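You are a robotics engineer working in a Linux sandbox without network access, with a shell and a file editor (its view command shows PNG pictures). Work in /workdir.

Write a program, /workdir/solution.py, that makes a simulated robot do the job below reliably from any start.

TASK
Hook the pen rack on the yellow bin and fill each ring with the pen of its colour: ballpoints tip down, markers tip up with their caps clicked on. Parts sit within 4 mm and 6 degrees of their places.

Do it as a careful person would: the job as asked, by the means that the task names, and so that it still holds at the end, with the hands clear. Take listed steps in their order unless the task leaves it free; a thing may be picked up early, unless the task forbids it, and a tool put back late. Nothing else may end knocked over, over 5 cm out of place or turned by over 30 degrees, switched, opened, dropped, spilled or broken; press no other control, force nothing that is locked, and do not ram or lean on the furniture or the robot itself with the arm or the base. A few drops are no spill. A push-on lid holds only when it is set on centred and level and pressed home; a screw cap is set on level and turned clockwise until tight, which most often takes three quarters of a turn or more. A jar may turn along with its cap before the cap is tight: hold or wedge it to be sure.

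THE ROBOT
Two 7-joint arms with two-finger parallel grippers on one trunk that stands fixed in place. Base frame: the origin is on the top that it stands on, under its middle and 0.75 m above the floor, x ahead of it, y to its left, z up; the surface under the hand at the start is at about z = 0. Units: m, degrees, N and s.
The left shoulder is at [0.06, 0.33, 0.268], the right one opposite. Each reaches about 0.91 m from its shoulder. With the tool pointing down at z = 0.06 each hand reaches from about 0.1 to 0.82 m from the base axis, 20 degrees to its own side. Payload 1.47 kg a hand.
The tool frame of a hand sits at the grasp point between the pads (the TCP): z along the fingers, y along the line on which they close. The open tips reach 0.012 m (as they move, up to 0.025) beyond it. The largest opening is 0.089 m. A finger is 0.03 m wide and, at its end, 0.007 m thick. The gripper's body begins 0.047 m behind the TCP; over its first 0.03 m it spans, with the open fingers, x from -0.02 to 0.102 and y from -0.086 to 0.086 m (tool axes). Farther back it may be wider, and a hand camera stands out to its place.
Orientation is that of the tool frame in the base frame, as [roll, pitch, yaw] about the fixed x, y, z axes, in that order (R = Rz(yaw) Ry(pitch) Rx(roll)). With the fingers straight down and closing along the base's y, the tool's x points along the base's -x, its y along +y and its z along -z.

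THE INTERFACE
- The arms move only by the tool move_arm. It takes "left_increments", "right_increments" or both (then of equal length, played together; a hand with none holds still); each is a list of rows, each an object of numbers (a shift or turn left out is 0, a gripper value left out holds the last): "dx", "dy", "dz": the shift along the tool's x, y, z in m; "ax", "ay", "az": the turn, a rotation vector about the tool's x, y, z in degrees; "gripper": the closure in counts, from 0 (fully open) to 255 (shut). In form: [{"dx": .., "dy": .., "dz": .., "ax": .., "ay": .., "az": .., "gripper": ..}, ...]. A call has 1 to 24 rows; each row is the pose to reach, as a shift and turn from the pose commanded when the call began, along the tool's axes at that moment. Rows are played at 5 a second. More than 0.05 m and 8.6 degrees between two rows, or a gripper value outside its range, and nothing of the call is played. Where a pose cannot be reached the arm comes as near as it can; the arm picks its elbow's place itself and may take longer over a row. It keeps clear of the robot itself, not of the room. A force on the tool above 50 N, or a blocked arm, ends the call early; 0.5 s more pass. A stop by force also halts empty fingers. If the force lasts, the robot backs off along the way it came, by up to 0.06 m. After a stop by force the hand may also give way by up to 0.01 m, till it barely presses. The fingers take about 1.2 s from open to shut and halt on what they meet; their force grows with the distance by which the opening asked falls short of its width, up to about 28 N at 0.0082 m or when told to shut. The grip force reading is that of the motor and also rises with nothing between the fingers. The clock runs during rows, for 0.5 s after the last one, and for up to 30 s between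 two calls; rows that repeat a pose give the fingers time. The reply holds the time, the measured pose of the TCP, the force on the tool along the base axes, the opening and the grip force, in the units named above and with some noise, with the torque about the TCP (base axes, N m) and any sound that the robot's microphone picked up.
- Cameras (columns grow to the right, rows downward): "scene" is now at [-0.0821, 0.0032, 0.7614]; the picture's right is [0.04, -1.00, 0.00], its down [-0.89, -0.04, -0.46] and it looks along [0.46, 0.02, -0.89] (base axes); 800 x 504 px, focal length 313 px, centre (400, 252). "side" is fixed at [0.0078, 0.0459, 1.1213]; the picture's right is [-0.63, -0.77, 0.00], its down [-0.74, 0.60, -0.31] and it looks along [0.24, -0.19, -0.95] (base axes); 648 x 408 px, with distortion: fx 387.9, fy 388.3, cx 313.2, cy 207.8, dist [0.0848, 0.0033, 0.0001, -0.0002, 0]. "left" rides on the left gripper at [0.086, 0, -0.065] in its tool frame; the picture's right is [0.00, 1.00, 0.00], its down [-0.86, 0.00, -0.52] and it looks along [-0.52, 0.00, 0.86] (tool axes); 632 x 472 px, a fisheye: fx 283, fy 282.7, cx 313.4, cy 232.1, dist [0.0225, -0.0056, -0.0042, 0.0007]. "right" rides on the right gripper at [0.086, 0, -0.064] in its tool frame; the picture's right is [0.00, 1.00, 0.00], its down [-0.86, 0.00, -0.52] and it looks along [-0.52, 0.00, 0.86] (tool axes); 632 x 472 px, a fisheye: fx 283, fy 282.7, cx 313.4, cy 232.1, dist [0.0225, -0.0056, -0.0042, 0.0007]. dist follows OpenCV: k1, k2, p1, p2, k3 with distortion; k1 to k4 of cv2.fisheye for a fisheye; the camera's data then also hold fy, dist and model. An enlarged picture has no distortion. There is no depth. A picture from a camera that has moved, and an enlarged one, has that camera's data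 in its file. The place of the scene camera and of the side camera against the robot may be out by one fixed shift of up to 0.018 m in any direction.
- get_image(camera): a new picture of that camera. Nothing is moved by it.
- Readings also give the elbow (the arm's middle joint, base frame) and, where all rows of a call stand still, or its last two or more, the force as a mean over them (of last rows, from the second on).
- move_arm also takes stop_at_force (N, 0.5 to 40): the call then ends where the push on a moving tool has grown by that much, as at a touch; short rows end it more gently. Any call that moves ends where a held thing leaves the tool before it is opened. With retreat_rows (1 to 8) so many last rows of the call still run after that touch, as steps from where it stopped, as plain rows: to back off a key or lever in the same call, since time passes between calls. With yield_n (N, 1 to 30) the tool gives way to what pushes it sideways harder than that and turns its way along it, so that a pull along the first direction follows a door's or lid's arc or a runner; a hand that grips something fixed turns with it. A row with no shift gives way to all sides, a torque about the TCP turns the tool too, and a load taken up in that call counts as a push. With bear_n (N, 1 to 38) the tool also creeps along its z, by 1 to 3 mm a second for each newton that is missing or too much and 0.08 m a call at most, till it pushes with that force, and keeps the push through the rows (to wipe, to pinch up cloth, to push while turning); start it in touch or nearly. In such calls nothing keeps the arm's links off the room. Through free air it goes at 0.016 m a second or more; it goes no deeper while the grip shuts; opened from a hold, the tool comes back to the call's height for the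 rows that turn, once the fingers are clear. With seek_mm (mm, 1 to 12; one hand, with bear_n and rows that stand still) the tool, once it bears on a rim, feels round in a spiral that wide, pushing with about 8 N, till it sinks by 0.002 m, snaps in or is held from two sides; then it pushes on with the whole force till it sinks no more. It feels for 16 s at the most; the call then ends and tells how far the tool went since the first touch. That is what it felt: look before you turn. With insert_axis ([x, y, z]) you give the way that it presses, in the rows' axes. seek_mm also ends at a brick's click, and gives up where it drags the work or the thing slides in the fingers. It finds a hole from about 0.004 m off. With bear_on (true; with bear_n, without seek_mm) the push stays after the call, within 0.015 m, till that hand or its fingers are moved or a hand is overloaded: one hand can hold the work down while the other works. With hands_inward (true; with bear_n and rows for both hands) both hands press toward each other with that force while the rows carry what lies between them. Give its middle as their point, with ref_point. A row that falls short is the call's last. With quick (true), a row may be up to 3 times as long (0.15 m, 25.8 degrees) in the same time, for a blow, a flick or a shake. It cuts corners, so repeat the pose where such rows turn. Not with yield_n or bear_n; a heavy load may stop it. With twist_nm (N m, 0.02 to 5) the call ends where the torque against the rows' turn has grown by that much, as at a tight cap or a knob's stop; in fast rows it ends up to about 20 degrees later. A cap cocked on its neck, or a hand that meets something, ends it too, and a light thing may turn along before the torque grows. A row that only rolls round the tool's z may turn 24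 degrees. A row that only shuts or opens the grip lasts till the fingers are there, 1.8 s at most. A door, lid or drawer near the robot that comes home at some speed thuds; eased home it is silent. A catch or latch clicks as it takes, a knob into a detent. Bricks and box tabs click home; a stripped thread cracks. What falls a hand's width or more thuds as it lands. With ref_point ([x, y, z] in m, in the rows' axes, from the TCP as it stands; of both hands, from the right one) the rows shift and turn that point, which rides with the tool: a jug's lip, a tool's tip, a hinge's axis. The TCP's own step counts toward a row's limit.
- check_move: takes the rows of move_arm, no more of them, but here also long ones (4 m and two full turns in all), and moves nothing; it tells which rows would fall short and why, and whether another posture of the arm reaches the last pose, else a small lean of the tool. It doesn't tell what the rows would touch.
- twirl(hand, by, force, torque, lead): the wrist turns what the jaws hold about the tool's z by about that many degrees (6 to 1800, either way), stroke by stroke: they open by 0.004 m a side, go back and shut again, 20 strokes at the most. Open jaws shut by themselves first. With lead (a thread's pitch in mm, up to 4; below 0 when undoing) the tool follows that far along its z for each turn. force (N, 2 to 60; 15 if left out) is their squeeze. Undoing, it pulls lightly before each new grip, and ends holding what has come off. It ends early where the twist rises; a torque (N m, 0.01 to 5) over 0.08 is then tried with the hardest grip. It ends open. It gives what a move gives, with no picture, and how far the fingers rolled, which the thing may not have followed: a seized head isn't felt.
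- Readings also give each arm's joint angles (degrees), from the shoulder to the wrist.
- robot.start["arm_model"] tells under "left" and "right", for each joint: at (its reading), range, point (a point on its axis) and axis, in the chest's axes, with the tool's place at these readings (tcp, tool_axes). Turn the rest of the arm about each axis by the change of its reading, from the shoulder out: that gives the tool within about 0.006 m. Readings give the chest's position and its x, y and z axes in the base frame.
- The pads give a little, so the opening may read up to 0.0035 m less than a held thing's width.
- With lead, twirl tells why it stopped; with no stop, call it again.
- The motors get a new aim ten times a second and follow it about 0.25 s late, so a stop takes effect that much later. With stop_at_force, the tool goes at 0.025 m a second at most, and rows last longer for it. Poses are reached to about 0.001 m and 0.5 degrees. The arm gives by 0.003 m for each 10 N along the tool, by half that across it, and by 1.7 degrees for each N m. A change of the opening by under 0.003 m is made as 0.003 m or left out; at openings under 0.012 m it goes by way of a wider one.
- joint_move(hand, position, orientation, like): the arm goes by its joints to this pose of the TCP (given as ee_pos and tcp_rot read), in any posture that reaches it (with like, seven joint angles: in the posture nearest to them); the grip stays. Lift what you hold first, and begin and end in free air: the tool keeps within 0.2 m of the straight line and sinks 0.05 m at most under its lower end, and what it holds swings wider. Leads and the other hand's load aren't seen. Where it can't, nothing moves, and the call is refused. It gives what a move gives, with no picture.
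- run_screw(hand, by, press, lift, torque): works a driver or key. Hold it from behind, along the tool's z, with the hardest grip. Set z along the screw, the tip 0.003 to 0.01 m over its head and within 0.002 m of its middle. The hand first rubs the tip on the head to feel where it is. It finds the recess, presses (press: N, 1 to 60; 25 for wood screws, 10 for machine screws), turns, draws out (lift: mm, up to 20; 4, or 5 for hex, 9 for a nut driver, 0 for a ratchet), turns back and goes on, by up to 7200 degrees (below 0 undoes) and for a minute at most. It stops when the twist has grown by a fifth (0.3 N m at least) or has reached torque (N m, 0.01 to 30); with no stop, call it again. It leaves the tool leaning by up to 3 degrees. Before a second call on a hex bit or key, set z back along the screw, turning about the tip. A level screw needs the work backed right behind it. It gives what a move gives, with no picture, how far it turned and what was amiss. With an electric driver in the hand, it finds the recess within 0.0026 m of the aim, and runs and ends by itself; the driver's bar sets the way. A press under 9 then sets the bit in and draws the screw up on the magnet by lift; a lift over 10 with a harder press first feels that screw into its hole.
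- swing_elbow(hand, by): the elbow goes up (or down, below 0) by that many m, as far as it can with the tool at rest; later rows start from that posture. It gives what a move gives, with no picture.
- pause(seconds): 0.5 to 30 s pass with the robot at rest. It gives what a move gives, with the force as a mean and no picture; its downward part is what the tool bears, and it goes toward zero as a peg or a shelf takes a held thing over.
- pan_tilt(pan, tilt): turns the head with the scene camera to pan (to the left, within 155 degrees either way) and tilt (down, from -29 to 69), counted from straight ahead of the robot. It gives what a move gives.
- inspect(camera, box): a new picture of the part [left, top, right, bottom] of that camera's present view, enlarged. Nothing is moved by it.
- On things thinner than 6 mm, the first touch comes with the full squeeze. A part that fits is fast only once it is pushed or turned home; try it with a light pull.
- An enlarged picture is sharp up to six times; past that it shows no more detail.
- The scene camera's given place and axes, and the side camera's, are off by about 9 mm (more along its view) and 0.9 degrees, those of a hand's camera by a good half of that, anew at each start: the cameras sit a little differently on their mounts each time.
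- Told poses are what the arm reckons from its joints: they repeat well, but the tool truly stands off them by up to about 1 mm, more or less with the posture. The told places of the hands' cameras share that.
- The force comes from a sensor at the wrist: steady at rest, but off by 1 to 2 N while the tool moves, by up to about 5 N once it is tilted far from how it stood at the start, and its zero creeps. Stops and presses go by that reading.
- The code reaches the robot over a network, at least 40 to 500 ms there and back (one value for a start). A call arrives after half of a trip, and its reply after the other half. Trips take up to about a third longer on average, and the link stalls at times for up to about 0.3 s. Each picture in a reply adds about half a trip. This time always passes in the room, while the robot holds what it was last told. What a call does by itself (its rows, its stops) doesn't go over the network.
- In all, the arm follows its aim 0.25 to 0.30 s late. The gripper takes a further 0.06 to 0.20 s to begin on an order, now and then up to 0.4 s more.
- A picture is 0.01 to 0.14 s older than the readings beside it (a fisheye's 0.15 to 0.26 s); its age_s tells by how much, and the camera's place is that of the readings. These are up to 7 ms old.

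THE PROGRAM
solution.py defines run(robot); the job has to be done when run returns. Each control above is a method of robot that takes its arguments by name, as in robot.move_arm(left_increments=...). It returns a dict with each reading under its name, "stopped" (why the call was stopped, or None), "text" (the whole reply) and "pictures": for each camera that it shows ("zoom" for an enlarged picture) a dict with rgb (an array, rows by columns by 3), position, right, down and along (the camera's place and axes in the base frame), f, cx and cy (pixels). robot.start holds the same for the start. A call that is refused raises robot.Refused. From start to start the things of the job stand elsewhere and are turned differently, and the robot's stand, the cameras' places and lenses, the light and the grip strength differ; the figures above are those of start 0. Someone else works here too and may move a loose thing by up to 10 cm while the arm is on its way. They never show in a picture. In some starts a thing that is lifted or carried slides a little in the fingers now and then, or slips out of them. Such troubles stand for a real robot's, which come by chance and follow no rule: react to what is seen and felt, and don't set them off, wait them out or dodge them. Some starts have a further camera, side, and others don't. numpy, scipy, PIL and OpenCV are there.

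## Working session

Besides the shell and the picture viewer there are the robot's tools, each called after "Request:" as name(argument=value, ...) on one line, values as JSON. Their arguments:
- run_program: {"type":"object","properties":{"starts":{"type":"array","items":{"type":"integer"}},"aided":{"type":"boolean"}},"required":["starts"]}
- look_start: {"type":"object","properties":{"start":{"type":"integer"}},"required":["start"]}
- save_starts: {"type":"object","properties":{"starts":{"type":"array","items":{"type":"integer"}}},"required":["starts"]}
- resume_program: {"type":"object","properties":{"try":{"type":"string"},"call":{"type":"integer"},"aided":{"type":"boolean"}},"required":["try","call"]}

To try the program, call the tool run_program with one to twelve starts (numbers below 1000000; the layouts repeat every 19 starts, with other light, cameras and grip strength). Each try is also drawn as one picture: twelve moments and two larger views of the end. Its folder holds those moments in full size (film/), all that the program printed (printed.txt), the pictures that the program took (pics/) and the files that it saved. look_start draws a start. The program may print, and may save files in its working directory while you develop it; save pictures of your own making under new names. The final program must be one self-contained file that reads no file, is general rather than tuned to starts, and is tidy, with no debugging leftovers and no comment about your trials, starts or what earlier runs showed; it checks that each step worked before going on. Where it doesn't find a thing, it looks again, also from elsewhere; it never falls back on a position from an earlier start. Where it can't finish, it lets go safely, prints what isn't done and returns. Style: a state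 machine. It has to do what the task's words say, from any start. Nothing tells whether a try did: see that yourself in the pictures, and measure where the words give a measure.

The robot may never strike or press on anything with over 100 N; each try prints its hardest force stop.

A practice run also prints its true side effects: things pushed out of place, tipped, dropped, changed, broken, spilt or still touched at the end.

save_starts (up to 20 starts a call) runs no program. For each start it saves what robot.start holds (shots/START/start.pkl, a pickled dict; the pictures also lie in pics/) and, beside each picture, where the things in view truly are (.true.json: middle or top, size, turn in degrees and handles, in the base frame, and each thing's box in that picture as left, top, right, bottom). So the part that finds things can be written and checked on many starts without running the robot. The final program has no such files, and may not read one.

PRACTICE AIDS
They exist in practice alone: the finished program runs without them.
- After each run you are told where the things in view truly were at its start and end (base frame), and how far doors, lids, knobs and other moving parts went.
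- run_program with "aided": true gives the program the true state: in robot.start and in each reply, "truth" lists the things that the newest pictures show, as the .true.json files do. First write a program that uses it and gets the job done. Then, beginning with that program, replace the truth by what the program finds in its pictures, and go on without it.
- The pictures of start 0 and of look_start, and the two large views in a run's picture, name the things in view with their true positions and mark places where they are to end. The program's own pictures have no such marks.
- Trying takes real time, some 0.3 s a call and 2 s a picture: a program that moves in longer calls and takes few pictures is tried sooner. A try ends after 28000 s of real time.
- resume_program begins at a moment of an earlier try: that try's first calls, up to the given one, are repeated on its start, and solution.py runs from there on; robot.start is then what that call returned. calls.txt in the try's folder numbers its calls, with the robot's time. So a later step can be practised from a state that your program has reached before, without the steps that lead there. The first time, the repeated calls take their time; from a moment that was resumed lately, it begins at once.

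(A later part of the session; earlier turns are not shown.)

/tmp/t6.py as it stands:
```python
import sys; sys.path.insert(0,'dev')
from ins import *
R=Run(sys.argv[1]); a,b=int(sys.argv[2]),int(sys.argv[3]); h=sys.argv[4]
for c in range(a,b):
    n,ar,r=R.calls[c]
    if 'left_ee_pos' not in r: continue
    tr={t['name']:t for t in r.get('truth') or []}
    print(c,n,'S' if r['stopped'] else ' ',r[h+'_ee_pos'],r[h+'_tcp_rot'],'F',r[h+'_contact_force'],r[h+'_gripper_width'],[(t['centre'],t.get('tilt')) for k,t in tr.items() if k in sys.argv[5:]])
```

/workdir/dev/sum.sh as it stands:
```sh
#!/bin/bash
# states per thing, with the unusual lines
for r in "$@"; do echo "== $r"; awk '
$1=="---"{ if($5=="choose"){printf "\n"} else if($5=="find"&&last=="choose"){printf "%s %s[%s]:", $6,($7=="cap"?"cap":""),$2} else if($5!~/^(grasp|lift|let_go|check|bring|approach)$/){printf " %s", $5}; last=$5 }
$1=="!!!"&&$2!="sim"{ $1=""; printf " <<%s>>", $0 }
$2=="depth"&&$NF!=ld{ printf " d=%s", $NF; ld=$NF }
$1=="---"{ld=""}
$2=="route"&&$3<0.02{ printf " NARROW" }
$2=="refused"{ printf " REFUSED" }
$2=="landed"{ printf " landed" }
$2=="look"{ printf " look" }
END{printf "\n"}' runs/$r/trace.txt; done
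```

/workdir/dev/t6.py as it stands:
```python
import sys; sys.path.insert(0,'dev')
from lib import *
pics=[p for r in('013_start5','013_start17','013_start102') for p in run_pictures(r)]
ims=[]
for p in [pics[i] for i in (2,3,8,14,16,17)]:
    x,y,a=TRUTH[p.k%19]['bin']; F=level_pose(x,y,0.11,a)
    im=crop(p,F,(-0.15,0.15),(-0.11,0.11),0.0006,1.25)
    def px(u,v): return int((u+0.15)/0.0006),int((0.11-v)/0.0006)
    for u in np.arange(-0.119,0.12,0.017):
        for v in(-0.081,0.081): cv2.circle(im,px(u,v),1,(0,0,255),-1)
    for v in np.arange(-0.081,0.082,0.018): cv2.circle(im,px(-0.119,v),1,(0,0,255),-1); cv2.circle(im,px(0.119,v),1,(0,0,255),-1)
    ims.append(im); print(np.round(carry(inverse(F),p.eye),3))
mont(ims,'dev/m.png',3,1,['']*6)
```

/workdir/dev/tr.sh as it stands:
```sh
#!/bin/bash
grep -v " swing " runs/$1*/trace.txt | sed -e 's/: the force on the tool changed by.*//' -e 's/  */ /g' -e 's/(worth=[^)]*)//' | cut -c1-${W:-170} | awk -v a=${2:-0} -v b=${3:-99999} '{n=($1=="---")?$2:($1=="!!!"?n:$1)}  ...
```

Request:
run_program(starts=[300,301,302,303,304,305,306,307,308,309,310,311], aided=false)

```text
start 300: the program did not end by itself; ended at 36 s after 25 calls; force stops 0; side effects: none; picture: runs/038_start300/film.png
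truly, at the start (base frame, m): pen rack middle [0.491, 0.009, 0.038], turned -89.0 degrees; permanent marker middle [0.231, 0.013, 0.009], turned 20.0 degrees; chart marker middle [0.214, -0.316, 0.008], turned -176.0 degrees; chart marker middle [0.271, -0.387, 0.008], turned -122.0 degrees; chart marker middle [0.139, 0.145, 0.009], turned -74.0 degrees; ballpoint pen middle [0.28, 0.161, 0.005], turned 157.0 degrees; ballpoint pen middle [0.195, -0.216, 0.005], turned -158.0 degrees; ballpoint pen middle [0.485, 0.183, 0.005], turned -76.0 degrees; ballpoint pen middle [0.256, -0.152, 0.005], turned 1.0 degrees; marker cap middle [0.382, -0.335, 0.021], turned -61.0 degrees; marker cap middle [0.497, -0.134, 0.021], turned 114.0 degrees; parts bin middle [0.381, -0.186, 0.055], turned -89.0 degrees; clear pen button middle [0.258, -0.222, 0.005], slid to -0.0 (shut 0.0, open 0.005); jack carrier middle [0.33, -0.48, 0.023], turned -90.0 degrees; cable box lid middle [0.506, -0.2, -0.001], turned to -0.0 degrees (shut 0.0, open 105.0); mains module middle [0.41, -0.48, 0.023], turned -90.0 degrees
truly, at the end (base frame, m): pen rack middle [0.491, 0.009, 0.038], turned -89.0 degrees; permanent marker middle [0.231, 0.013, 0.009], turned 20.0 degrees; chart marker middle [0.214, -0.316, 0.008], turned -176.0 degrees; chart marker middle [0.271, -0.387, 0.008], turned -122.0 degrees; chart marker middle [0.139, 0.145, 0.009], turned -74.0 degrees; ballpoint pen middle [0.28, 0.161, 0.005], turned 157.0 degrees; ballpoint pen middle [0.195, -0.216, 0.005], turned -158.0 degrees; ballpoint pen middle [0.485, 0.183, 0.005], turned -76.0 degrees; ballpoint pen middle [0.256, -0.152, 0.005], turned 1.0 degrees; marker cap middle [0.382, -0.335, 0.021], turned -61.0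 degrees; marker cap middle [0.497, -0.134, 0.021], turned 114.0 degrees; marker cap middle [0.25, -0.038, 0.01], turned 20.0 degrees; parts bin middle [0.381, -0.186, 0.055], turned -89.0 degrees; blue pen button middle [0.416, 0.166, 0.005], slid to -0.0 (shut 0.0, open 0.005); marker cap middle [0.154, 0.093, 0.009], turned -74.0 degrees; white pen button middle [0.168, -0.151, 0.005], slid to -0.0 (shut 0.0, open 0.005)
truly, parts that move: clear pen button slides from 0 (shut) to 5 (open) mm: -0 at the start, -0 to -0 on the way, -0 at the end; cable box lid turns from 0 (shut) to 105 (open) degrees: -0 at the start, -0 to -0 on the way, -0 at the end; white pen button slides from 0 (shut) to 5 (open) mm: -0 at the start, -0 to -0 on the way, -0 at the end; blue pen button slides from 0 (shut) to 5 (open) mm: -0 at the start, -0 to -0 on the way, -0 at the end

start 301: the program ran to its end; ended at 718 s after 443 calls; force stops 0; side effects: none; picture: runs/038_start301/film.png
truly, at the start (base frame, m): pen rack middle [0.427, 0.049, 0.038], turned -112.0 degrees; permanent marker middle [0.245, 0.01, 0.009], turned 19.0 degrees; chart marker middle [0.209, -0.327, 0.008], turned 170.0 degrees; chart marker middle [0.193, -0.4, 0.008], turned -101.0 degrees; chart marker middle [0.126, 0.171, 0.009], turned -70.0 degrees; ballpoint pen middle [0.269, 0.175, 0.005], turned 158.0 degrees; ballpoint pen middle [0.178, -0.193, 0.005], turned 179.0 degrees; ballpoint pen middle [0.41, 0.194, 0.005], turned -99.0 degrees; ballpoint pen middle [0.247, -0.222, 0.005], turned -9.0 degrees; marker cap middle [0.457, -0.388, 0.021], turned 50.0 degrees; marker cap middle [0.33, -0.331, 0.021], turned 177.0 degrees; parts bin middle [0.381,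 -0.186, 0.055], turned -89.0 degrees; marker cap middle [0.263, -0.041, 0.01], turned 19.0 degrees; jack carrier middle [0.33, -0.48, 0.023], turned -90.0 degrees; blank module middle [0.25, -0.48, 0.023], turned -90.0 degrees; fuse module middle [0.33, -0.55, 0.023], turned -90.0 degrees
truly, at the end (base frame, m): pen rack middle [0.381, -0.118, 0.106], turned -89.0 degrees; permanent marker middle [0.329, -0.098, 0.14], turned -149.0 degrees; chart marker middle [0.363, -0.098, 0.14], turned 92.0 degrees; chart marker middle [0.398, -0.097, 0.14], turned 90.0 degrees; chart marker middle [0.434, -0.097, 0.14], turned -73.0 degrees; ballpoint pen middle [0.333, -0.158, 0.137], turned 121.0 degrees; ballpoint pen middle [0.368, -0.159, 0.137], turned 106.0 degrees; ballpoint pen middle [0.403, -0.158, 0.137], turned 92.0 degrees; ballpoint pen middle [0.437, -0.159, 0.137], turned 103.0 degrees; marker cap middle [0.363, -0.098, 0.194], turned 96.0 degrees; marker cap middle [0.398, -0.097, 0.194], turned -64.0 degrees
truly, parts that move: clear pen button slides from 0 (shut) to 5 (open) mm: -0 at the start, -0 to -0 on the way, -0 at the end; white pen button slides from 0 (shut) to 5 (open) mm: -0 at the start, -0 to -0 on the way, -0 at the end; cable box lid turns from 0 (shut) to 105 (open) degrees: -0 at the start, -0 to -0 on the way, -0 at the end; blue pen button slides from 0 (shut) to 5 (open) mm: -0 at the start, -0 to -0 on the way, -0 at the end; red pen button slides from 0 (shut) to 5 (open) mm: -0 at the start, -0 to -0 on the way, -0 at the end
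The rack is on the bin and all pens are in it.
sim 718 s, real 1039 s, calls 443

start 302: the program ran to its end; ended at 841 s after 444 calls; force stops 0; side effects: none; picture: runs/038_start302/film.png
truly, at the start (base frame, m): pen rack middle [0.449, -0.038, 0.038], turned 145.0 degrees; permanent marker middle [0.314, -0.256, 0.009], turned 60.0 degrees; chart marker middle [0.512, -0.519, 0.008], turned -124.0 degrees; chart marker middle [0.585, -0.558, 0.008], turned -137.0 degrees; chart marker middle [0.121, -0.232, 0.009], turned -45.0 degrees; ballpoint pen middle [0.226, -0.097, 0.005], turned -134.0 degrees; ballpoint pen middle [0.402, -0.422, 0.005], turned -129.0 degrees; ballpoint pen middle [0.315, -0.025, 0.005], turned -36.0 degrees; ballpoint pen middle [0.452, -0.382, 0.005], turned 43.0 degrees; marker cap middle [0.731, -0.387, 0.021], turned 139.0 degrees; marker cap middle [0.71, -0.347, 0.021], turned 90.0 degrees; blue pen button middle [0.275, -0.082, 0.005], slid to -0.0 (shut 0.0, open 0.005); pen bin leaflet middle [0.735, 0.047, 0.133], turned -58.0 degrees; white pen button middle [0.347, -0.379, 0.005], slid to -0.0 (shut 0.0, open 0.005); parts bin middle [0.542, -0.286, 0.055], turned -44.0 degrees; cable box lid middle [0.64, -0.208, -0.001], turned to -0.0 degrees (shut 0.0, open 105.0)
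truly, at the end (base frame, m): pen rack middle [0.493, -0.238, 0.106], turned -44.0 degrees; permanent marker middle [0.443, -0.262, 0.14], turned 31.0 degrees; chart marker middle [0.466, -0.237, 0.14], turned -75.0 degrees; chart marker middle [0.49, -0.212, 0.14], turned -45.0 degrees; chart marker middle [0.515, -0.186, 0.14], turned -14.0 degrees; ballpoint pen middle [0.489, -0.304, 0.137], turned 91.0 degrees; ballpoint pen middle [0.513, -0.28, 0.137], turned 107.0 degrees; ballpoint pen middle [0.533, -0.254, 0.137], turned 105.0 degrees; ballpoint pen middle [0.561, -0.229, 0.137], turned 132.0 degrees; marker cap middle [0.466, -0.237, 0.194], turned 102.0 degrees; marker cap middle [0.49, -0.212, 0.194], turned 67.0 degrees; highlighter cap middle [-0.099, 0.624, 0.009], turned 50.0 degrees; highlighter middle [-0.129, 0.578, 0.009], turned 50.0 degrees; pen pot middle [0.035, 0.502, 0.049], turned -45.0 degrees
truly, parts that move: blue pen button slides from 0 (shut) to 5 (open) mm: -0 at the start, -0 to -0 on the way, -0 at the end; white pen button slides from 0 (shut) to 5 (open) mm: -0 at the start, -0 to -0 on the way, -0 at the end; cable box lid turns from 0 (shut) to 105 (open) degrees: -0 at the start, -0 to -0 on the way, -0 at the end; red pen button slides from 0 (shut) to 5 (open) mm: -0 at the start, -0 to -0 on the way, -0 at the end; clear pen button slides from 0 (shut) to 5 (open) mm: -0 at the start, -0 to -0 on the way, -0 at the end
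The rack is on the bin and all pens are in it.
sim 841 s, real 1097 s, calls 444

start 303: the program ran to its end; ended at 1800 s after 896 calls; force stops 0; side effects: none; picture: runs/038_start303/film.png
truly, at the start (base frame, m): pen rack middle [0.413, 0.136, 0.038], turned -99.0 degrees; permanent marker middle [0.252, 0.098, 0.009], turned 14.0 degrees; chart marker middle [0.177, -0.209, 0.008], turned -173.0 degrees; chart marker middle [0.233, -0.292, 0.008], turned 167.0 degrees; chart marker middle [0.131, 0.203, 0.009], turned -65.0 degrees; ballpoint pen middle [0.271, 0.278, 0.005], turned 167.0 degrees; ballpoint pen middle [0.196, -0.095, 0.005], turned 169.0 degrees; ballpoint pen middle [0.428, 0.298, 0.005], turned -90.0 degrees; ballpoint pen middle [0.257, -0.088, 0.005], turned 8.0 degrees; marker cap middle [0.374, -0.238, 0.021], turned 73.0 degrees; marker cap middle [0.424, -0.289, 0.021], turned -11.0 degrees; parts bin middle [0.381, -0.086, 0.055], turned -89.0 degrees; marker cap middle [0.266, 0.045, 0.01], turned 14.0 degrees; mains module middle [0.41, -0.38, 0.023], turned -90.0 degrees; jack carrier middle [0.33, -0.38, 0.023], turned -90.0 degrees; blank module middle [0.25, -0.38, 0.023], turned -90.0 degrees
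truly, at the end (base frame, m): pen rack middle [0.377, -0.031, 0.106], turned -96.0 degrees; permanent marker middle [0.327, -0.005, 0.14], turned -45.0 degrees; chart marker middle [0.362, -0.009, 0.14], turned -121.0 degrees; chart marker middle [0.397, -0.012, 0.14], turned -93.0 degrees; chart marker middle [0.431, -0.016, 0.14], turned 82.0 degrees; ballpoint pen middle [0.324, -0.068, 0.137], turned 99.0 degrees; ballpoint pen middle [0.356, -0.066, 0.137], turned 100.0 degrees; ballpoint pen middle [0.39, -0.073, 0.137], turned 100.0 degrees; ballpoint pen middle [0.425, -0.08, 0.137], turned 61.0 degrees; marker cap middle [0.362, -0.009, 0.194], turned 144.0 degrees; marker cap middle [0.397, -0.012, 0.194], turned -37.0 degrees
truly, parts that move: blue pen button slides from 0 (shut) to 5 (open) mm: -0 at the start, -0 to -0 on the way, -0 at the end; clear pen button slides from 0 (shut) to 5 (open) mm: -0 at the start, -0 to -0 on the way, -0 at the end; white pen button slides from 0 (shut) to 5 (open) mm: -0 at the start, -0 to -0 on the way, -0 at the end; cable box lid turns from 0 (shut) to 105 (open) degrees: -0 at the start, -0 to -0 on the way, -0 at the end; red pen button slides from 0 (shut) to 5 (open) mm: -0 at the start, -0 to -0 on the way, -0 at the end
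clear: the right hand stopped 4 mm and 1 degrees short
clear: no hand can get at it
clear: not found
Not done: clear.
sim 1800 s, real 2326 s, calls 896

start 304: the program did not end by itself; ended at 33 s after 24 calls; force stops 0; side effects: none; picture: runs/038_start304/film.png
truly, at the start (base frame, m): pen rack middle [0.449, 0.111, 0.038], turned 84.0 degrees; permanent marker middle [0.185, 0.036, 0.009], turned 26.0 degrees; chart marker middle [0.152, -0.252, 0.008], turned 171.0 degrees; chart marker middle [0.224, -0.33, 0.008], turned -180.0 degrees; chart marker middle [0.107, 0.198, 0.009], turned -60.0 degrees; ballpoint pen middle [0.241, 0.26, 0.005], turned 179.0 degrees; ballpoint pen middle [0.141, -0.138, 0.005], turned -170.0 degrees; ballpoint pen middle [0.424, 0.26, 0.005], turned -78.0 degrees; ballpoint pen middle [0.212, -0.131, 0.005], turned -7.0 degrees; marker cap middle [0.376, -0.292, 0.021], turned 84.0 degrees; marker cap middle [0.404, -0.363, 0.021], turned -79.0 degrees; mains module middle [0.36, -0.43, 0.023], turned -90.0 degrees; jack carrier middle [0.28, -0.43, 0.023], turned -90.0 degrees; jack carrier middle [0.36, -0.5, 0.023], turned -90.0 degrees; fuse module middle [0.28, -0.5, 0.023], turned -90.0 degrees; parts bin middle [0.331, -0.136, 0.055], turned -89.0 degrees
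truly, at the end (base frame, m): pen rack middle [0.449, 0.111, 0.038], turned 84.0 degrees; permanent marker middle [0.185, 0.036, 0.009], turned 26.0 degrees; chart marker middle [0.152, -0.252, 0.008], turned 171.0 degrees; chart marker middle [0.224, -0.33, 0.008], turned -180.0 degrees; chart marker middle [0.107, 0.198, 0.009], turned -60.0 degrees; ballpoint pen middle [0.241, 0.26, 0.005], turned 179.0 degrees; ballpoint pen middle [0.141, -0.138, 0.005], turned -170.0 degrees; ballpoint pen middle [0.424, 0.26, 0.005], turned -78.0 degrees; ballpoint pen middle [0.212, -0.131, 0.005], turned -7.0 degrees; marker cap middle [0.376, -0.292, 0.021], turned 84.0 degrees; marker cap middle [0.404, -0.363, 0.021], turned -79.0 degrees; marker cap middle [0.209, -0.013, 0.01], turned 26.0 degrees; parts bin middle [0.331, -0.136, 0.055], turned -89.0 degrees; marker cap middle [0.134, 0.151, 0.009], turned -60.0 degrees; white pen button middle [0.128, -0.069, 0.005], slid to -0.0 (shut 0.0, open 0.005); blue pen button middle [0.356, 0.245, 0.005], slid to -0.0 (shut 0.0, open 0.005)
truly, parts that move: clear pen button slides from 0 (shut) to 5 (open) mm: -0 at the start, -0 to -0 on the way, -0 at the end; white pen button slides from 0 (shut) to 5 (open) mm: -0 at the start, -0 to -0 on the way, -0 at the end; cable box lid turns from 0 (shut) to 105 (open) degrees: -0 at the start, -0 to -0 on the way, -0 at the end; blue pen button slides from 0 (shut) to 5 (open) mm: -0 at the start, -0 to -0 on the way, -0 at the end

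start 305: the program ran to its end; ended at 690 s after 434 calls; force stops 0; side effects: none; picture: runs/038_start305/film.png
truly, at the start (base frame, m): pen rack middle [0.487, 0.139, 0.038], turned 98.0 degrees; permanent marker middle [0.251, 0.098, 0.009], turned 14.0 degrees; chart marker middle [0.178, -0.211, 0.008], turned 169.0 degrees; chart marker middle [0.189, -0.29, 0.008], turned 167.0 degrees; chart marker middle [0.191, 0.273, 0.009], turned -83.0 degrees; ballpoint pen middle [0.27, 0.278, 0.005], turned 161.0 degrees; ballpoint pen middle [0.186, -0.023, 0.005], turned -173.0 degrees; ballpoint pen middle [0.486, 0.3, 0.005], turned -76.0 degrees; ballpoint pen middle [0.25, -0.075, 0.005], turned -1.0 degrees; marker cap middle [0.455, -0.3, 0.021], turned -125.0 degrees; marker cap middle [0.313, -0.261, 0.021], turned -43.0 degrees; parts bin middle [0.381, -0.086, 0.055], turned -89.0 degrees; mains module middle [0.41, -0.38, 0.023], turned -90.0 degrees; jack carrier middle [0.33, -0.38, 0.023], turned -90.0 degrees; blank module middle [0.25, -0.38, 0.023], turned -90.0 degrees; clear pen button middle [0.249, -0.145, 0.005], slid to -0.0 (shut 0.0, open 0.005)
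truly, at the end (base frame, m): pen rack middle [0.379, -0.016, 0.106], turned -90.0 degrees; permanent marker middle [0.327, 0.004, 0.14], turned 101.0 degrees; chart marker middle [0.361, 0.004, 0.14], turned 105.0 degrees; chart marker middle [0.396, 0.003, 0.14], turned 90.0 degrees; chart marker middle [0.432, 0.004, 0.14], turned 75.0 degrees; ballpoint pen middle [0.33, -0.056, 0.137], turned 103.0 degrees; ballpoint pen middle [0.365, -0.055, 0.137], turned 106.0 degrees; ballpoint pen middle [0.4, -0.057, 0.137], turned 90.0 degrees; ballpoint pen middle [0.432, -0.054, 0.137], turned 103.0 degrees; marker cap middle [0.361, 0.004, 0.194], turned -80.0 degrees; marker cap middle [0.396, 0.003, 0.194], turned 73.0 degrees
truly, parts that move: clear pen button slides from 0 (shut) to 5 (open) mm: -0 at the start, -0 to -0 on the way, -0 at the end; white pen button slides from 0 (shut) to 5 (open) mm: -0 at the start, -0 to -0 on the way, -0 at the end; cable box lid turns from 0 (shut) to 105 (open) degrees: -0 at the start, -0 to -0 on the way, -0 at the end; blue pen button slides from 0 (shut) to 5 (open) mm: -0 at the start, -0 to -0 on the way, -0 at the end; red pen button slides from 0 (shut) to 5 (open) mm: -0 at the start, -0 to -0 on the way, -0 at the end
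The rack is on the bin and all pens are in it.
sim 690 s, real 986 s, calls 434

start 306: the program ran to its end; ended at 805 s after 450 calls; force stops 0; side effects: none; picture: runs/038_start306/film.png
truly, at the start (base frame, m): pen rack middle [0.54, 0.169, 0.038], turned -99.0 degrees; permanent marker middle [0.249, 0.1, 0.009], turned 4.0 degrees; chart marker middle [0.27, -0.24, 0.008], turned -173.0 degrees; chart marker middle [0.216, -0.306, 0.008], turned 99.0 degrees; chart marker middle [0.19, 0.255, 0.009], turned -74.0 degrees; ballpoint pen middle [0.274, 0.256, 0.005], turned 155.0 degrees; ballpoint pen middle [0.203, -0.119, 0.005], turned 175.0 degrees; ballpoint pen middle [0.444, 0.28, 0.005], turned -106.0 degrees; ballpoint pen middle [0.256, -0.121, 0.005], turned 1.0 degrees; marker cap middle [0.492, -0.305, 0.021], turned -34.0 degrees; marker cap middle [0.441, -0.301, 0.021], turned 6.0 degrees; parts bin middle [0.381, -0.086, 0.055], turned -89.0 degrees; mains module middle [0.41, -0.38, 0.023], turned -90.0 degrees; jack carrier middle [0.33, -0.38, 0.023], turned -90.0 degrees; clear pen button middle [0.257, -0.192, 0.005], slid to -0.0 (shut 0.0, open 0.005); cable box lid middle [0.506, -0.1, -0.001], turned to -0.0 degrees (shut 0.0, open 105.0)
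truly, at the end (base frame, m): pen rack middle [0.381, -0.015, 0.106], turned -89.0 degrees; permanent marker middle [0.328, 0.005, 0.14], turned -29.0 degrees; chart marker middle [0.364, 0.006, 0.14], turned -104.0 degrees; chart marker middle [0.399, 0.006, 0.14], turned -85.0 degrees; chart marker middle [0.434, 0.007, 0.14], turned -104.0 degrees; ballpoint pen middle [0.333, -0.056, 0.137], turned 102.0 degrees; ballpoint pen middle [0.367, -0.057, 0.137], turned 107.0 degrees; ballpoint pen middle [0.402, -0.054, 0.137], turned 94.0 degrees; ballpoint pen middle [0.437, -0.054, 0.137], turned 91.0 degrees; marker cap middle [0.364, 0.005, 0.194], turned -39.0 degrees; marker cap middle [0.399, 0.006, 0.194], turned 53.0 degrees
truly, parts that move: clear pen button slides from 0 (shut) to 5 (open) mm: -0 at the start, -0 to -0 on the way, -0 at the end; cable box lid turns from 0 (shut) to 105 (open) degrees: -0 at the start, -0 to -0 on the way, -0 at the end; blue pen button slides from 0 (shut) to 5 (open) mm: -0 at the start, -0 to -0 on the way, -0 at the end; red pen button slides from 0 (shut) to 5 (open) mm: -0 at the start, -0 to -0 on the way, -0 at the end; white pen button slides from 0 (shut) to 5 (open) mm: -0 at the start, -0 to -0 on the way, -0 at the end
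The rack is on the bin and all pens are in it.
sim 805 s, real 1126 s, calls 450

start 307: the program ran to its end; ended at 728 s after 430 calls; force stops 0; side effects: none; picture: runs/038_start307/film.png
truly, at the start (base frame, m): pen rack middle [0.454, 0.133, 0.038], turned -102.0 degrees; permanent marker middle [0.248, 0.108, 0.009], turned 6.0 degrees; chart marker middle [0.196, -0.233, 0.008], turned 172.0 degrees; chart marker middle [0.26, -0.298, 0.008], turned 178.0 degrees; chart marker middle [0.17, 0.228, 0.009], turned -80.0 degrees; ballpoint pen middle [0.298, 0.201, 0.005], turned -172.0 degrees; ballpoint pen middle [0.187, -0.046, 0.005], turned 176.0 degrees; ballpoint pen middle [0.427, 0.291, 0.005], turned -88.0 degrees; ballpoint pen middle [0.244, -0.109, 0.005], turned 2.0 degrees; marker cap middle [0.413, -0.281, 0.021], turned -5.0 degrees; marker cap middle [0.347, -0.246, 0.021], turned 115.0 degrees; mains module middle [0.41, -0.38, 0.023], turned -90.0 degrees; jack carrier middle [0.33, -0.38, 0.023], turned -90.0 degrees; jack carrier middle [0.41, -0.45, 0.023], turned -90.0 degrees; parts bin middle [0.381, -0.086, 0.055], turned -89.0 degrees; fuse module middle [0.33, -0.45, 0.023], turned -90.0 degrees
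truly, at the end (base frame, m): pen rack middle [0.38, -0.016, 0.106], turned -89.0 degrees; permanent marker middle [0.327, 0.003, 0.14], turned -149.0 degrees; chart marker middle [0.363, 0.003, 0.14], turned 105.0 degrees; chart marker middle [0.397, 0.004, 0.14], turned 90.0 degrees; chart marker middle [0.433, 0.004, 0.14], turned 107.0 degrees; ballpoint pen middle [0.329, -0.056, 0.137], turned 121.0 degrees; ballpoint pen middle [0.366, -0.056, 0.137], turned 105.0 degrees; ballpoint pen middle [0.399, -0.056, 0.137], turned 107.0 degrees; ballpoint pen middle [0.435, -0.058, 0.137], turned 74.0 degrees; marker cap middle [0.363, 0.003, 0.194], turned 29.0 degrees; marker cap middle [0.397, 0.004, 0.194], turned 175.0 degrees
truly, parts that move: clear pen button slides from 0 (shut) to 5 (open) mm: -0 at the start, -0 to -0 on the way, -0 at the end; white pen button slides from 0 (shut) to 5 (open) mm: -0 at the start, -0 to -0 on the way, -0 at the end; red pen button slides from 0 (shut) to 5 (open) mm: -0 at the start, -0 to -0 on the way, -0 at the end; cable box lid turns from 0 (shut) to 105 (open) degrees: -0 at the start, -0 to -0 on the way, -0 at the end; blue pen button slides from 0 (shut) to 5 (open) mm: -0 at the start, -0 to -0 on the way, -0 at the end
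rack: it is not in the fingers
The rack is on the bin and all pens are in it.
sim 728 s, real 1014 s, calls 430

start 308: the program ran to its end; ended at 873 s after 466 calls; force stops 0; side effects: none; picture: runs/038_start308/film.png
truly, at the start (base frame, m): pen rack middle [0.448, 0.149, 0.038], turned 117.0 degrees; permanent marker middle [0.242, 0.104, 0.009], turned 17.0 degrees; chart marker middle [0.27, -0.243, 0.008], turned -175.0 degrees; chart marker middle [0.257, -0.285, 0.008], turned -179.0 degrees; chart marker middle [0.204, 0.3, 0.009], turned -91.0 degrees; ballpoint pen middle [0.303, 0.232, 0.005], turned -171.0 degrees; ballpoint pen middle [0.2, -0.078, 0.005], turned -179.0 degrees; ballpoint pen middle [0.456, 0.308, 0.005], turned -87.0 degrees; ballpoint pen middle [0.241, -0.129, 0.005], turned 1.0 degrees; marker cap middle [0.474, -0.267, 0.021], turned 60.0 degrees; marker cap middle [0.488, -0.187, 0.021], turned 7.0 degrees; parts bin middle [0.381, -0.086, 0.055], turned -89.0 degrees; mains module middle [0.41, -0.38, 0.023], turned -90.0 degrees; jack carrier middle [0.33, -0.38, 0.023], turned -90.0 degrees; clear pen button middle [0.244, -0.199, 0.005], slid to -0.0 (shut 0.0, open 0.005); blank module middle [0.25, -0.38, 0.023], turned -90.0 degrees
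truly, at the end (base frame, m): pen rack middle [0.381, -0.017, 0.106], turned -89.0 degrees; permanent marker middle [0.329, 0.003, 0.14], turned 104.0 degrees; chart marker middle [0.364, 0.002, 0.14], turned -120.0 degrees; chart marker middle [0.398, 0.003, 0.14], turned -84.0 degrees; chart marker middle [0.433, 0.004, 0.14], turned 81.0 degrees; ballpoint pen middle [0.329, -0.056, 0.137], turned 121.0 degrees; ballpoint pen middle [0.366, -0.059, 0.137], turned 107.0 degrees; ballpoint pen middle [0.398, -0.056, 0.137], turned 107.0 degrees; ballpoint pen middle [0.433, -0.057, 0.137], turned 103.0 degrees; marker cap middle [0.364, 0.002, 0.194], turned 55.0 degrees; marker cap middle [0.398, 0.003, 0.194], turned 37.0 degrees
truly, parts that move: clear pen button slides from 0 (shut) to 5 (open) mm: -0 at the start, -0 to -0 on the way, -0 at the end; blue pen button slides from 0 (shut) to 5 (open) mm: -0 at the start, -0 to -0 on the way, -0 at the end; white pen button slides from 0 (shut) to 5 (open) mm: -0 at the start, -0 to -0 on the way, -0 at the end; cable box lid turns from 0 (shut) to 105 (open) degrees: -0 at the start, -0 to -0 on the way, -0 at the end; red pen button slides from 0 (shut) to 5 (open) mm: -0 at the start, -0 to -0 on the way, -0 at the end
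clear: it is not in the fingers
The rack is on the bin and all pens are in it.
sim 873 s, real 1113 s, calls 466

start 309: the program ran to its end; ended at 690 s after 449 calls; force stops 0; side effects: none; picture: runs/038_start309/film.png
truly, at the start (base frame, m): pen rack middle [0.518, 0.539, 0.038], turned -84.0 degrees; permanent marker middle [0.246, 0.502, 0.009], turned 16.0 degrees; chart marker middle [0.189, 0.199, 0.008], turned 170.0 degrees; chart marker middle [0.206, 0.089, 0.008], turned 179.0 degrees; chart marker middle [0.108, 0.651, 0.009], turned -104.0 degrees; ballpoint pen middle [0.281, 0.69, 0.005], turned 154.0 degrees; ballpoint pen middle [0.211, 0.339, 0.005], turned -176.0 degrees; ballpoint pen middle [0.437, 0.697, 0.005], turned -101.0 degrees; ballpoint pen middle [0.253, 0.309, 0.005], turned -7.0 degrees; marker cap middle [0.361, 0.154, 0.021], turned -79.0 degrees; marker cap middle [0.422, 0.095, 0.021], turned 140.0 degrees; mains module middle [0.41, 0.02, 0.023], turned -90.0 degrees; jack carrier middle [0.33, 0.02, 0.023], turned -90.0 degrees; jack carrier middle [0.41, -0.05, 0.023], turned -90.0 degrees; fuse module middle [0.33, -0.05, 0.023], turned -90.0 degrees; blank module middle [0.25, 0.02, 0.023], turned -90.0 degrees
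truly, at the end (base frame, m): pen rack middle [0.381, 0.39, 0.106], turned -89.0 degrees; permanent marker middle [0.328, 0.409, 0.14], turned 15.0 degrees; chart marker middle [0.363, 0.41, 0.14], turned -104.0 degrees; chart marker middle [0.398, 0.411, 0.14], turned -92.0 degrees; chart marker middle [0.434, 0.412, 0.14], turned -74.0 degrees; ballpoint pen middle [0.333, 0.351, 0.137], turned 106.0 degrees; ballpoint pen middle [0.368, 0.348, 0.137], turned 92.0 degrees; ballpoint pen middle [0.403, 0.35, 0.137], turned 92.0 degrees; ballpoint pen middle [0.435, 0.352, 0.137], turned 103.0 degrees; marker cap middle [0.363, 0.41, 0.194], turned -10.0 degrees; marker cap middle [0.398, 0.411, 0.194], turned -118.0 degrees
truly, parts that move: blue pen button slides from 0 (shut) to 5 (open) mm: -0 at the start, -0 to -0 on the way, -0 at the end; white pen button slides from 0 (shut) to 5 (open) mm: -0 at the start, -0 to -0 on the way, -0 at the end; cable box lid turns from 0 (shut) to 105 (open) degrees: -0 at the start, -0 to -0 on the way, -0 at the end; clear pen button slides from 0 (shut) to 5 (open) mm: -0 at the start, -0 to -0 on the way, -0 at the end; red pen button slides from 0 (shut) to 5 (open) mm: -0 at the start, -0 to -0 on the way, -0 at the end
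rack: it did not go down on the bin
The rack is on the bin and all pens are in it.
sim 690 s, real 997 s, calls 449

start 310: the program ran to its end; ended at 888 s after 503 calls; force stops 0; side effects: none; picture: runs/038_start310/film.png
truly, at the start (base frame, m): pen rack middle [0.438, 0.136, 0.038], turned -80.0 degrees; permanent marker middle [0.245, 0.102, 0.009], turned 21.0 degrees; chart marker middle [0.164, -0.204, 0.008], turned 179.0 degrees; chart marker middle [0.218, -0.25, 0.008], turned 176.0 degrees; chart marker middle [0.175, 0.29, 0.009], turned -97.0 degrees; ballpoint pen middle [0.304, 0.271, 0.005], turned 169.0 degrees; ballpoint pen middle [0.188, -0.05, 0.005], turned -162.0 degrees; ballpoint pen middle [0.475, 0.301, 0.005], turned -111.0 degrees; ballpoint pen middle [0.254, -0.106, 0.005], turned -13.0 degrees; marker cap middle [0.406, -0.249, 0.021], turned 41.0 degrees; marker cap middle [0.487, -0.275, 0.021], turned 121.0 degrees; parts bin middle [0.381, -0.086, 0.055], turned -89.0 degrees; mains module middle [0.41, -0.38, 0.023], turned -90.0 degrees; jack carrier middle [0.33, -0.38, 0.023], turned -90.0 degrees; marker cap middle [0.265, 0.052, 0.01], turned 21.0 degrees; clear pen button middle [0.239, -0.175, 0.005], slid to -0.0 (shut 0.0, open 0.005)
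truly, at the end (base frame, m): pen rack middle [0.38, -0.017, 0.106], turned -89.0 degrees; permanent marker middle [0.327, 0.002, 0.14], turned -40.0 degrees; chart marker middle [0.361, 0.003, 0.14], turned -120.0 degrees; chart marker middle [0.396, 0.004, 0.14], turned -119.0 degrees; chart marker middle [0.432, 0.004, 0.14], turned 106.0 degrees; ballpoint pen middle [0.329, -0.056, 0.137], turned 106.0 degrees; ballpoint pen middle [0.363, -0.056, 0.137], turned 106.0 degrees; ballpoint pen middle [0.4, -0.059, 0.137], turned 118.0 degrees; ballpoint pen middle [0.432, -0.056, 0.137], turned 119.0 degrees; marker cap middle [0.361, 0.003, 0.194], turned 120.0 degrees; marker cap middle [0.396, 0.003, 0.194], turned 152.0 degrees
truly, parts that move: clear pen button slides from 0 (shut) to 5 (open) mm: -0 at the start, -0 to -0 on the way, -0 at the end; blue pen button slides from 0 (shut) to 5 (open) mm: -0 at the start, -0 to -0 on the way, -0 at the end; white pen button slides from 0 (shut) to 5 (open) mm: -0 at the start, -0 to -0 on the way, -0 at the end; cable box lid turns from 0 (shut) to 105 (open) degrees: -0 at the start, -0 to -0 on the way, -0 at the end; red pen button slides from 0 (shut) to 5 (open) mm: -0 at the start, -0 to -0 on the way, -0 at the end
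The rack is on the bin and all pens are in it.
sim 888 s, real 1157 s, calls 503

start 311: the program did not end by itself; ended at 40 s after 25 calls; force stops 0; side effects: none; picture: runs/038_start311/film.png
truly, at the start (base frame, m): pen rack middle [0.489, 0.131, 0.038], turned -97.0 degrees; permanent marker middle [0.247, 0.105, 0.009], turned 16.0 degrees; chart marker middle [0.176, -0.222, 0.008], turned -180.0 degrees; chart marker middle [0.2, -0.274, 0.008], turned 176.0 degrees; chart marker middle [0.081, 0.206, 0.009], turned -134.0 degrees; ballpoint pen middle [0.301, 0.296, 0.005], turned -166.0 degrees; ballpoint pen middle [0.194, -0.058, 0.005], turned 175.0 degrees; ballpoint pen middle [0.465, 0.29, 0.005], turned -47.0 degrees; ballpoint pen middle [0.264, -0.092, 0.005], turned 7.0 degrees; marker cap middle [0.507, -0.342, 0.021], turned 93.0 degrees; marker cap middle [0.392, -0.254, 0.021], turned -145.0 degrees; parts bin middle [0.381, -0.086, 0.055], turned -89.0 degrees; marker cap middle [0.261, 0.053, 0.01], turned 16.0 degrees; clear pen button middle [0.274, -0.162, 0.005], slid to -0.0 (shut 0.0, open 0.005); white pen button middle [0.2, 0.012, 0.005], slid to -0.0 (shut 0.0, open 0.005); jack carrier middle [0.33, -0.38, 0.023], turned -90.0 degrees
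truly, at the end (base frame, m): pen rack middle [0.489, 0.131, 0.038], turned -97.0 degrees; permanent marker middle [0.247, 0.105, 0.009], turned 16.0 degrees; chart marker middle [0.176, -0.222, 0.008], turned -180.0 degrees; chart marker middle [0.2, -0.274, 0.008], turned 176.0 degrees; chart marker middle [0.081, 0.206, 0.009], turned -134.0 degrees; ballpoint pen middle [0.301, 0.296, 0.005], turned -166.0 degrees; ballpoint pen middle [0.194, -0.058, 0.005], turned 175.0 degrees; ballpoint pen middle [0.465, 0.29, 0.005], turned -47.0 degrees; ballpoint pen middle [0.264, -0.092, 0.005], turned 7.0 degrees; marker cap middle [0.507, -0.342, 0.021], turned 93.0 degrees; marker cap middle [0.392, -0.254, 0.021], turned -145.0 degrees; marker cap middle [0.261, 0.053, 0.01], turned 16.0 degrees; parts bin middle [0.381, -0.086, 0.055], turned -89.0 degrees; white pen button middle [0.2, 0.012, 0.005], slid to -0.0 (shut 0.0, open 0.005); clear pen button middle [0.274, -0.162, 0.005], slid to -0.0 (shut 0.0, open 0.005); cable box lid middle [0.506, -0.1, -0.001], turned to -0.0 degrees (shut 0.0, open 105.0)
truly, parts that move: clear pen button slides from 0 (shut) to 5 (open) mm: -0 at the start, -0 to -0 on the way, -0 at the end; white pen button slides from 0 (shut) to 5 (open) mm: -0 at the start, -0 to -0 on the way, -0 at the end; cable box lid turns from 0 (shut) to 105 (open) degrees: -0 at the start, -0 to -0 on the way, -0 at the end
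```

```bash
cd /workdir; for k in 300 304 311; do echo == $k; ls -la runs/038_start$k | head -12; cat runs/038_start$k/printed.txt | tail -5; tail -4 runs/038_start$k/trace.txt; tail -3 runs/038_start$k/calls.txt | cut -c1-200; done; free -m; df -h /workdir | tail -1; nproc
```

```text
== 300
total 2740
drwxr-xr-x  4 agent agent    4096 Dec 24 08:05 .
drwxr-xr-x 91 agent agent    4096 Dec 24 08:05 ..
-rw-r--r--  1 agent agent     486 Jan  1  1970 calls.txt
drwxr-xr-x  2 agent agent    4096 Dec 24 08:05 film
-rw-r--r--  1 agent agent 1280551 Jan  1  1970 film.png
-rw-r--r--  1 agent agent 1366972 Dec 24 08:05 log.pkl
drwxr-xr-x  2 agent agent    4096 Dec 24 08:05 pics
-rw-r--r--  1 agent agent       0 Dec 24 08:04 printed.txt
-rw-r--r--  1 agent agent  109675 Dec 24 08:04 solution.py
-rw-r--r--  1 agent agent   17403 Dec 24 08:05 states.pkl
-rw-r--r--  1 agent agent    1092 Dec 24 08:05 trace.txt
    19 route 0.0300 1
    20 swing right [ 0.  0. -0. -0. -0.  0.  0.] 31.5000
    22 route 0.0300 1
    23 swing right [-2. -0.  1. -0.  0.  0. -0.] 34.7000
23 34.7 s joint_move
24 35.9 s pause
25 36.1 s get_image
== 304
total 2688
drwxr-xr-x  4 agent agent    4096 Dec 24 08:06 .
drwxr-xr-x 91 agent agent    4096 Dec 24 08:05 ..
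-rw-r--r--  1 agent agent     464 Jan  1  1970 calls.txt
drwxr-xr-x  2 agent agent    4096 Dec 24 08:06 film
-rw-r--r--  1 agent agent 1261743 Jan  1  1970 film.png
-rw-r--r--  1 agent agent 1330728 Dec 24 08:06 log.pkl
drwxr-xr-x  2 agent agent    4096 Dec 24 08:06 pics
-rw-r--r--  1 agent agent       0 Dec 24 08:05 printed.txt
-rw-r--r--  1 agent agent  109675 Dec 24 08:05 solution.py
-rw-r--r--  1 agent agent   17403 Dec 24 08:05 states.pkl
-rw-r--r--  1 agent agent    1033 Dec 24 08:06 trace.txt
    18 route 0.0300 1
    19 swing right [-2.  0.  2. -0.  1. -0. -1.] 28.4000
    21 route 0.0300 1
    22 swing right [-2.  0.  1. -0.  0.  0. -0.] 31.6000
22 31.6 s joint_move
23 32.7 s pause
24 32.9 s get_image
== 311
total 2668
drwxr-xr-x  4 agent agent    4096 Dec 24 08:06 .
drwxr-xr-x 91 agent agent    4096 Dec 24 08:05 ..
-rw-r--r--  1 agent agent     486 Jan  1  1970 calls.txt
drwxr-xr-x  2 agent agent    4096 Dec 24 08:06 film
-rw-r--r--  1 agent agent 1284759 Jan  1  1970 film.png
-rw-r--r--  1 agent agent 1286305 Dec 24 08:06 log.pkl
drwxr-xr-x  2 agent agent    4096 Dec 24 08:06 pics
-rw-r--r--  1 agent agent       0 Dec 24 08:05 printed.txt
-rw-r--r--  1 agent agent  109675 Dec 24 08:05 solution.py
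-rw-r--r--  1 agent agent   17403 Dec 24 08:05 states.pkl
-rw-r--r--  1 agent agent    1085 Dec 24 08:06 trace.txt
    19 route 0.0300 1
    20 swing right [ 0.  0. -0. -0. -0.  0.  0.] 34.6000
    22 route 0.0300 1
    23 swing right [ 1.  0. -1. -0. -0.  1. -0.] 38.1000
23 38.1 s joint_move
24 39.3 s pause
25 39.5 s get_image
               total        used        free      shared  buff/cache   available
Mem:            3984         338        3404          13         470        3646
Swap:              0           0           0
/dev/vda        252G  5.5G   76G   7% /
2
```

```bash
cd /workdir; dev/sum.sh 038_start303 038_start307 038_start308 038_start309 038_start310
```

```text
== 038_start303
 survey sweep look
rack [28]: examine hook
black [53]: examine REFUSED insert d=-0.0004 d=0.0418
teal [100]: examine insert d=0.0411
orange [143]: examine REFUSED insert d=0.0419
purple [185]: examine insert d=0.0419
orange cap[219]: examine press
purple cap[250]: examine press
red [286]: examine insert d=0.0401
white [317]: examine insert d=0.0148 d=0.0406
blue [352]: examine insert d=0.0155 d=0.0411
clear [388]: examine drag find examine REFUSED insert d=0.0150 d=0.0397 << clear: the right hand stopped 4 mm and 1 degrees short>> recover relocate find look find look find look find peer find examine find examine find peer find examine find examine find peer find peer find peer find peer find examine find examine find scout find examine find examine find peer << clear: no hand can get at it>> recover relocate find peer find look find examine find examine find examine find peer find examine find peer find peer find peer find peer find peer find examine find examine find examine find peer find examine find examine find scout find examine find examine find examine find peer find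 look find examine find examine find examine find scout find examine find peer find examine find scout find scout find peer find peer find scout REFUSED find look find peer find peer find examine find look find scout find examine find examine find look find examine find examine find examine find look find peer find scout find peer find examine find << clear: not found>> give_up
 finish report << Not done: clear.>>
== 038_start307
 survey sweep look
rack [28]: examine << rack: it is not in the fingers>> recover find look find examine hook
black [66]: examine insert d=0.0429
teal [96]: examine insert d=0.0428
orange [130]: examine insert d=0.0426
purple [169]: examine insert d=0.0416
orange cap[200]: examine press
purple cap[229]: examine press
red [257]: examine insert d=0.0409
white [291]: examine insert d=0.0408
blue [326]: examine insert d=0.0409
clear [360]: examine drag find examine insert d=0.0410
 finish report << The rack is on the bin and all pens are in it.>>
== 038_start308
 survey sweep look
rack [29]: examine hook
black [55]: examine REFUSED REFUSED REFUSED insert d=0.0417
teal [93]: examine insert d=0.0419
orange [127]: examine insert d=0.0422
purple [173]: examine insert d=0.0420
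orange cap[207]: examine press
purple cap[242]: examine press
red [270]: examine insert d=0.0409
white [303]: examine insert d=0.0424
blue [335]: examine insert d=0.0407
clear [370]: examine << clear: it is not in the fingers>> recover relocate find look find look find examine drag find examine insert d=0.0409
 finish report << The rack is on the bin and all pens are in it.>>
== 038_start309
 survey sweep look
rack [28]: examine hook << rack: it did not go down on the bin>> recover hook
black [63]: examine REFUSED REFUSED insert d=0.0414
teal [103]: examine insert d=0.0419
orange [134]: examine insert d=0.0424
purple [166]: examine insert d=0.0418
orange cap[199]: examine press
purple cap[229]: examine press
red [258]: examine find examine insert d=0.0156 d=0.0406
white [298]: examine REFUSED insert d=0.0411
blue [343]: examine insert d=0.0156 d=0.0402
clear [377]: examine set_down find examine REFUSED insert d=0.0401
 finish report << The rack is on the bin and all pens are in it.>>
== 038_start310
 survey sweep look
rack [29]: examine hook
black [56]: examine insert d=0.0418
teal [96]: put_off
orange [96]: examine set_down find examine insert d=0.0426
purple [146]: examine insert d=0.0424
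teal [179]: examine set_down find examine insert d=0.0424
orange cap[240]: examine press
purple cap[268]: examine press
red [296]: examine insert d=0.0407
white [328]: examine insert d=0.0421
blue [366]: examine set_down find examine insert d=0.0168 d=0.0412
clear [433]: examine drag find examine insert d=0.0409
 finish report << The rack is on the bin and all pens are in it.>>
```

```bash
cd /workdir; W=200 dev/tr.sh 038_start303 415 445 | cut -c1-200; timeout 100 python3 /tmp/t6.py 038_start303 424 442 right; echo; W=200 dev/tr.sh 038_start307 28 44; W=200 dev/tr.sh 038_start308 370 384;  W=200 dev/tr.sh 038_start309 38 63
```

```text
 416 route 0.0300 2
--- 424 t=852 real=1157 examine clear right
 428 rest <[207.8 -31.5 5.2] rv[ 0. 0. -82.2] yaw-82.2> [0.7808 0.7900 0.7763 0.7945]
 428 match [0.9719] -0.2245
 428 grip (kind=9 opening=0.0235 cost=0.1898) <[70.5 0. 22.3] rv[179.4 0. -14.1] yaw0.0>
--- 428 t=856 real=1166 grasp clear right
 431 stopped stopped in row 6 (right hand)
 431 touch 0.0004
--- 433 t=868 real=1173 lift clear right
 433 lift 0.0667 [0. 0. 0.]
--- 434 t=870 real=1175 bring clear right
 434 deliveries [(cost=1.1669 hand=right choice=-104.1710) (cost=1.4141 hand=right choice=-104.1710)]
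 434 route 0.0300 3
 437 refused [ 87. -33. -47. 142. 120. -29. -48.] [ 62. -29. -41. 138. 98. 7. -69.]
--- 441 t=883 real=1193 insert clear right
 443 rack <[379.5 -25.6 114. ] rv[ 0. 0. -89.] yaw-89.0> 0.7368 0.9091
 443 hold <[-0.5 0.2 -0.1] rv[-0. 0.6 -0. ] yaw-0.0> [0.6796 0.6763 0.6957]
424 joint_move   [0.2223, -0.1188, 0.1564] [-179.9, 8.8, -82.3] F [0.1, 0.2, -0.3] 0.0196 []
425 pause   [0.2224, -0.1189, 0.1564] [-179.9, 8.8, -82.3] F [0.1, 0.2, -0.3] 0.0196 []
427 pause   [0.2224, -0.1189, 0.1564] [-179.9, 8.8, -82.3] F [0.1, 0.3, -0.3] 0.0196 []
429 move_arm   [0.2185, -0.1116, 0.0863] [180.0, 8.8, -82.4] F [0.2, 0.0, -0.2] 0.0236 []
430 move_arm   [0.2177, -0.1031, 0.0345] [-179.9, 8.8, -82.3] F [-0.1, 0.2, 0.1] 0.0236 []
431 move_arm S [0.2177, -0.1019, 0.0274] [-179.9, 8.8, -82.3] F [0.4, 0.1, 0.8] 0.0236 []
432 move_arm   [0.2168, -0.1008, 0.0272] [-179.9, 8.8, -82.3] F [0.0, 0.2, 0.3] 0.0236 []
433 move_arm   [0.2168, -0.1008, 0.0272] [-179.9, 8.9, -82.3] F [0.1, 0.3, 0.1] 0.0104 []
434 move_arm   [0.2199, -0.1207, 0.1566] [-179.9, 8.9, -82.3] F [-0.1, 0.5, -0.2] 0.0104 []
435 joint_move   [0.2606, -0.2212, 0.1788] [-176.5, -4.4, -70.8] F [-0.1, 0.1, -0.1] 0.0104 []
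436 joint_move   [0.4462, -0.1774, 0.2303] [-137.9, -4.3, -52.5] F [0.4, -0.8, 0.4] 0.0104 []
438 joint_move   [0.5139, -0.1781, 0.2891] [-123.7, -17.8, -43.1] F [1.5, 0.0, 0.1] 0.0104 []
439 joint_move   [0.5497, -0.1853, 0.3461] [-115.3, -35.2, -34.5] F [0.7, -0.7, 0.4] 0.0104 []
440 joint_move   [0.5007, -0.1807, 0.2734] [-135.3, -62.6, 10.4] F [1.1, -0.5, 0.6] 0.0104 []
441 joint_move   [0.3997, -0.1833, 0.2236] [-179.1, -81.2, 75.0] F [1.0, -0.4, 0.5] 0.0104 []

--- 28 t=55 real=110 choose right
--- 28 t=55 real=110 find rack right
--- 28 t=55 real=110 approach rack right
 28 sighting <[451.1 124. 46. ] rv[ -0. -0. -100.] yaw-100.0> 0.9349 (np.float64(0.48228896149679623), 'right', -90)
 28 route 0.0300 1
--- 29 t=59 real=114 examine rack right
 33 rest <[451.3 124.4 46. ] rv[ -0. -0. -102.3] yaw-102.3> [0.9635 0.9635 0.9661 0.9714]
 33 match [0.9981] -0.2714
 33 grip (kind=-90 opening=0.0215 cost=0) <[ 0. 0. 35.] rv[ 127.3 -127.3 0. ] yaw-90.0>
--- 33 t=63 real=131 grasp rack right
!!! rack: it is not in the fingers
--- 36 t=71 real=137 recover rack right
--- 38 t=75 real=141 find rack right
 38 look at [0.4 0. 0. ]
 38 route 0.0300 1
--- 41 t=78 real=152 find rack right
--- 41 t=78 real=152 approach rack right
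 41 sighting <[385.1 117.1 46. ] rv[ -0. -0. -104.] yaw-104.0> 1.0024 (np.float64(0.5802568897857463), 'right', 90)
 41 route 0.0300 1
--- 42 t=85 real=158 examine rack right
 370 rack <[381.7 -27.2 114. ] rv[ 0. 0. -89.1] yaw-89.1> 0.8368 1.0000
 370 check <[ 1.7 -0.8 0.7] rv[0.1 0.8 2.5] yaw2.5> 0.7083
--- 370 t=682 real=914 choose blue right
--- 370 t=682 real=914 find clear right
--- 370 t=682 real=914 approach clear right
 370 sighting <[552.6 22.7 5.2] rv[ -0. -0. -92.] yaw-92.0> 0.6810 (np.float64(1.6687786698502274), 'right', 16)
 370 route 0.0300 1
--- 373 t=692 real=923 examine clear right
 377 rest <[553.6 20.8 5.2] rv[ 0. 0. -89.7] yaw-89.7> [0.6119 0.5571 0.5571 0.5571]
 377 rest <[558.6 -81.4 5.2] rv[ 0. 0. 104.3] yaw104.3> [0.1461 0.1142 0.1096 0.1096]
 377 match [1.0000 0.5817] -0.0419
 377 grip (kind=16 opening=0.0235 cost=0.6000) <[73.7 0. 23.4] rv[178.2 0. -25.1] yaw0.0>
--- 377 t=696 real=932 grasp clear right
 380 stopped stopped in row 6 (right hand)
 380 touch 0.0011
!!! clear: it is not in the fingers
--- 382 t=708 real=940 recover clear right
--- 384 t=712 real=944 relocate clear right
--- 39 t=75 real=135 hook rack left
 41 hold <[-0.3 -1. 0.5] rv[0. 0.1 0.1] yaw0.1> [0.9477 0.9379 0.9381]
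 41 bin <[381.5 314.2 0. ] rv[ 0. 0. -89.6] yaw-89.6> 1.0000
 47 stopped stopped in row 5 (left hand)
 47 height 0.0054
!!! rack: it did not go down on the bin
--- 47 t=87 real=151 recover rack left
--- 48 t=88 real=153 bring rack left
 48 deliveries [(cost=1.0979 hand=left choice=0) (cost=1.3733 hand=left choice=0) (cost=1.4692 hand=left choice=0)]
 48 route 0.0300 1
--- 49 t=90 real=155 hook rack left
 51 hold <[-0.1 -0.1 6.3] rv[-0.1 0.1 -0. ] yaw-0.0> [0.7492 0.9450 0.9450]
 51 bin <[381.8 318.2 0. ] rv[ 0. 0. -89.6] yaw-89.6> 1.0000
 57 stopped stopped in row 6 (left hand)
 57 height -0.0006
--- 57 t=103 real=172 let_go rack left
--- 61 t=107 real=176 check rack left
 63 bin <[382.6 320.6 0. ] rv[ -0. -0. -90.5] yaw-90.5> 0.8980
 63 check <[-0.2 -0.9 -1. ] rv[0. 0.1 0.8] yaw0.8> 0.9036
--- 63 t=108 real=178 choose rack left
--- 63 t=108 real=178 find black left
--- 63 t=108 real=178 approach black left
 63 sighting <[229.2 570.6 8.8] rv[ 0. 0. -76.] yaw-76.0> 0.9352 (np.float64(1.675558399208485), 'left', 0)
 63 route 0.0300 1
```

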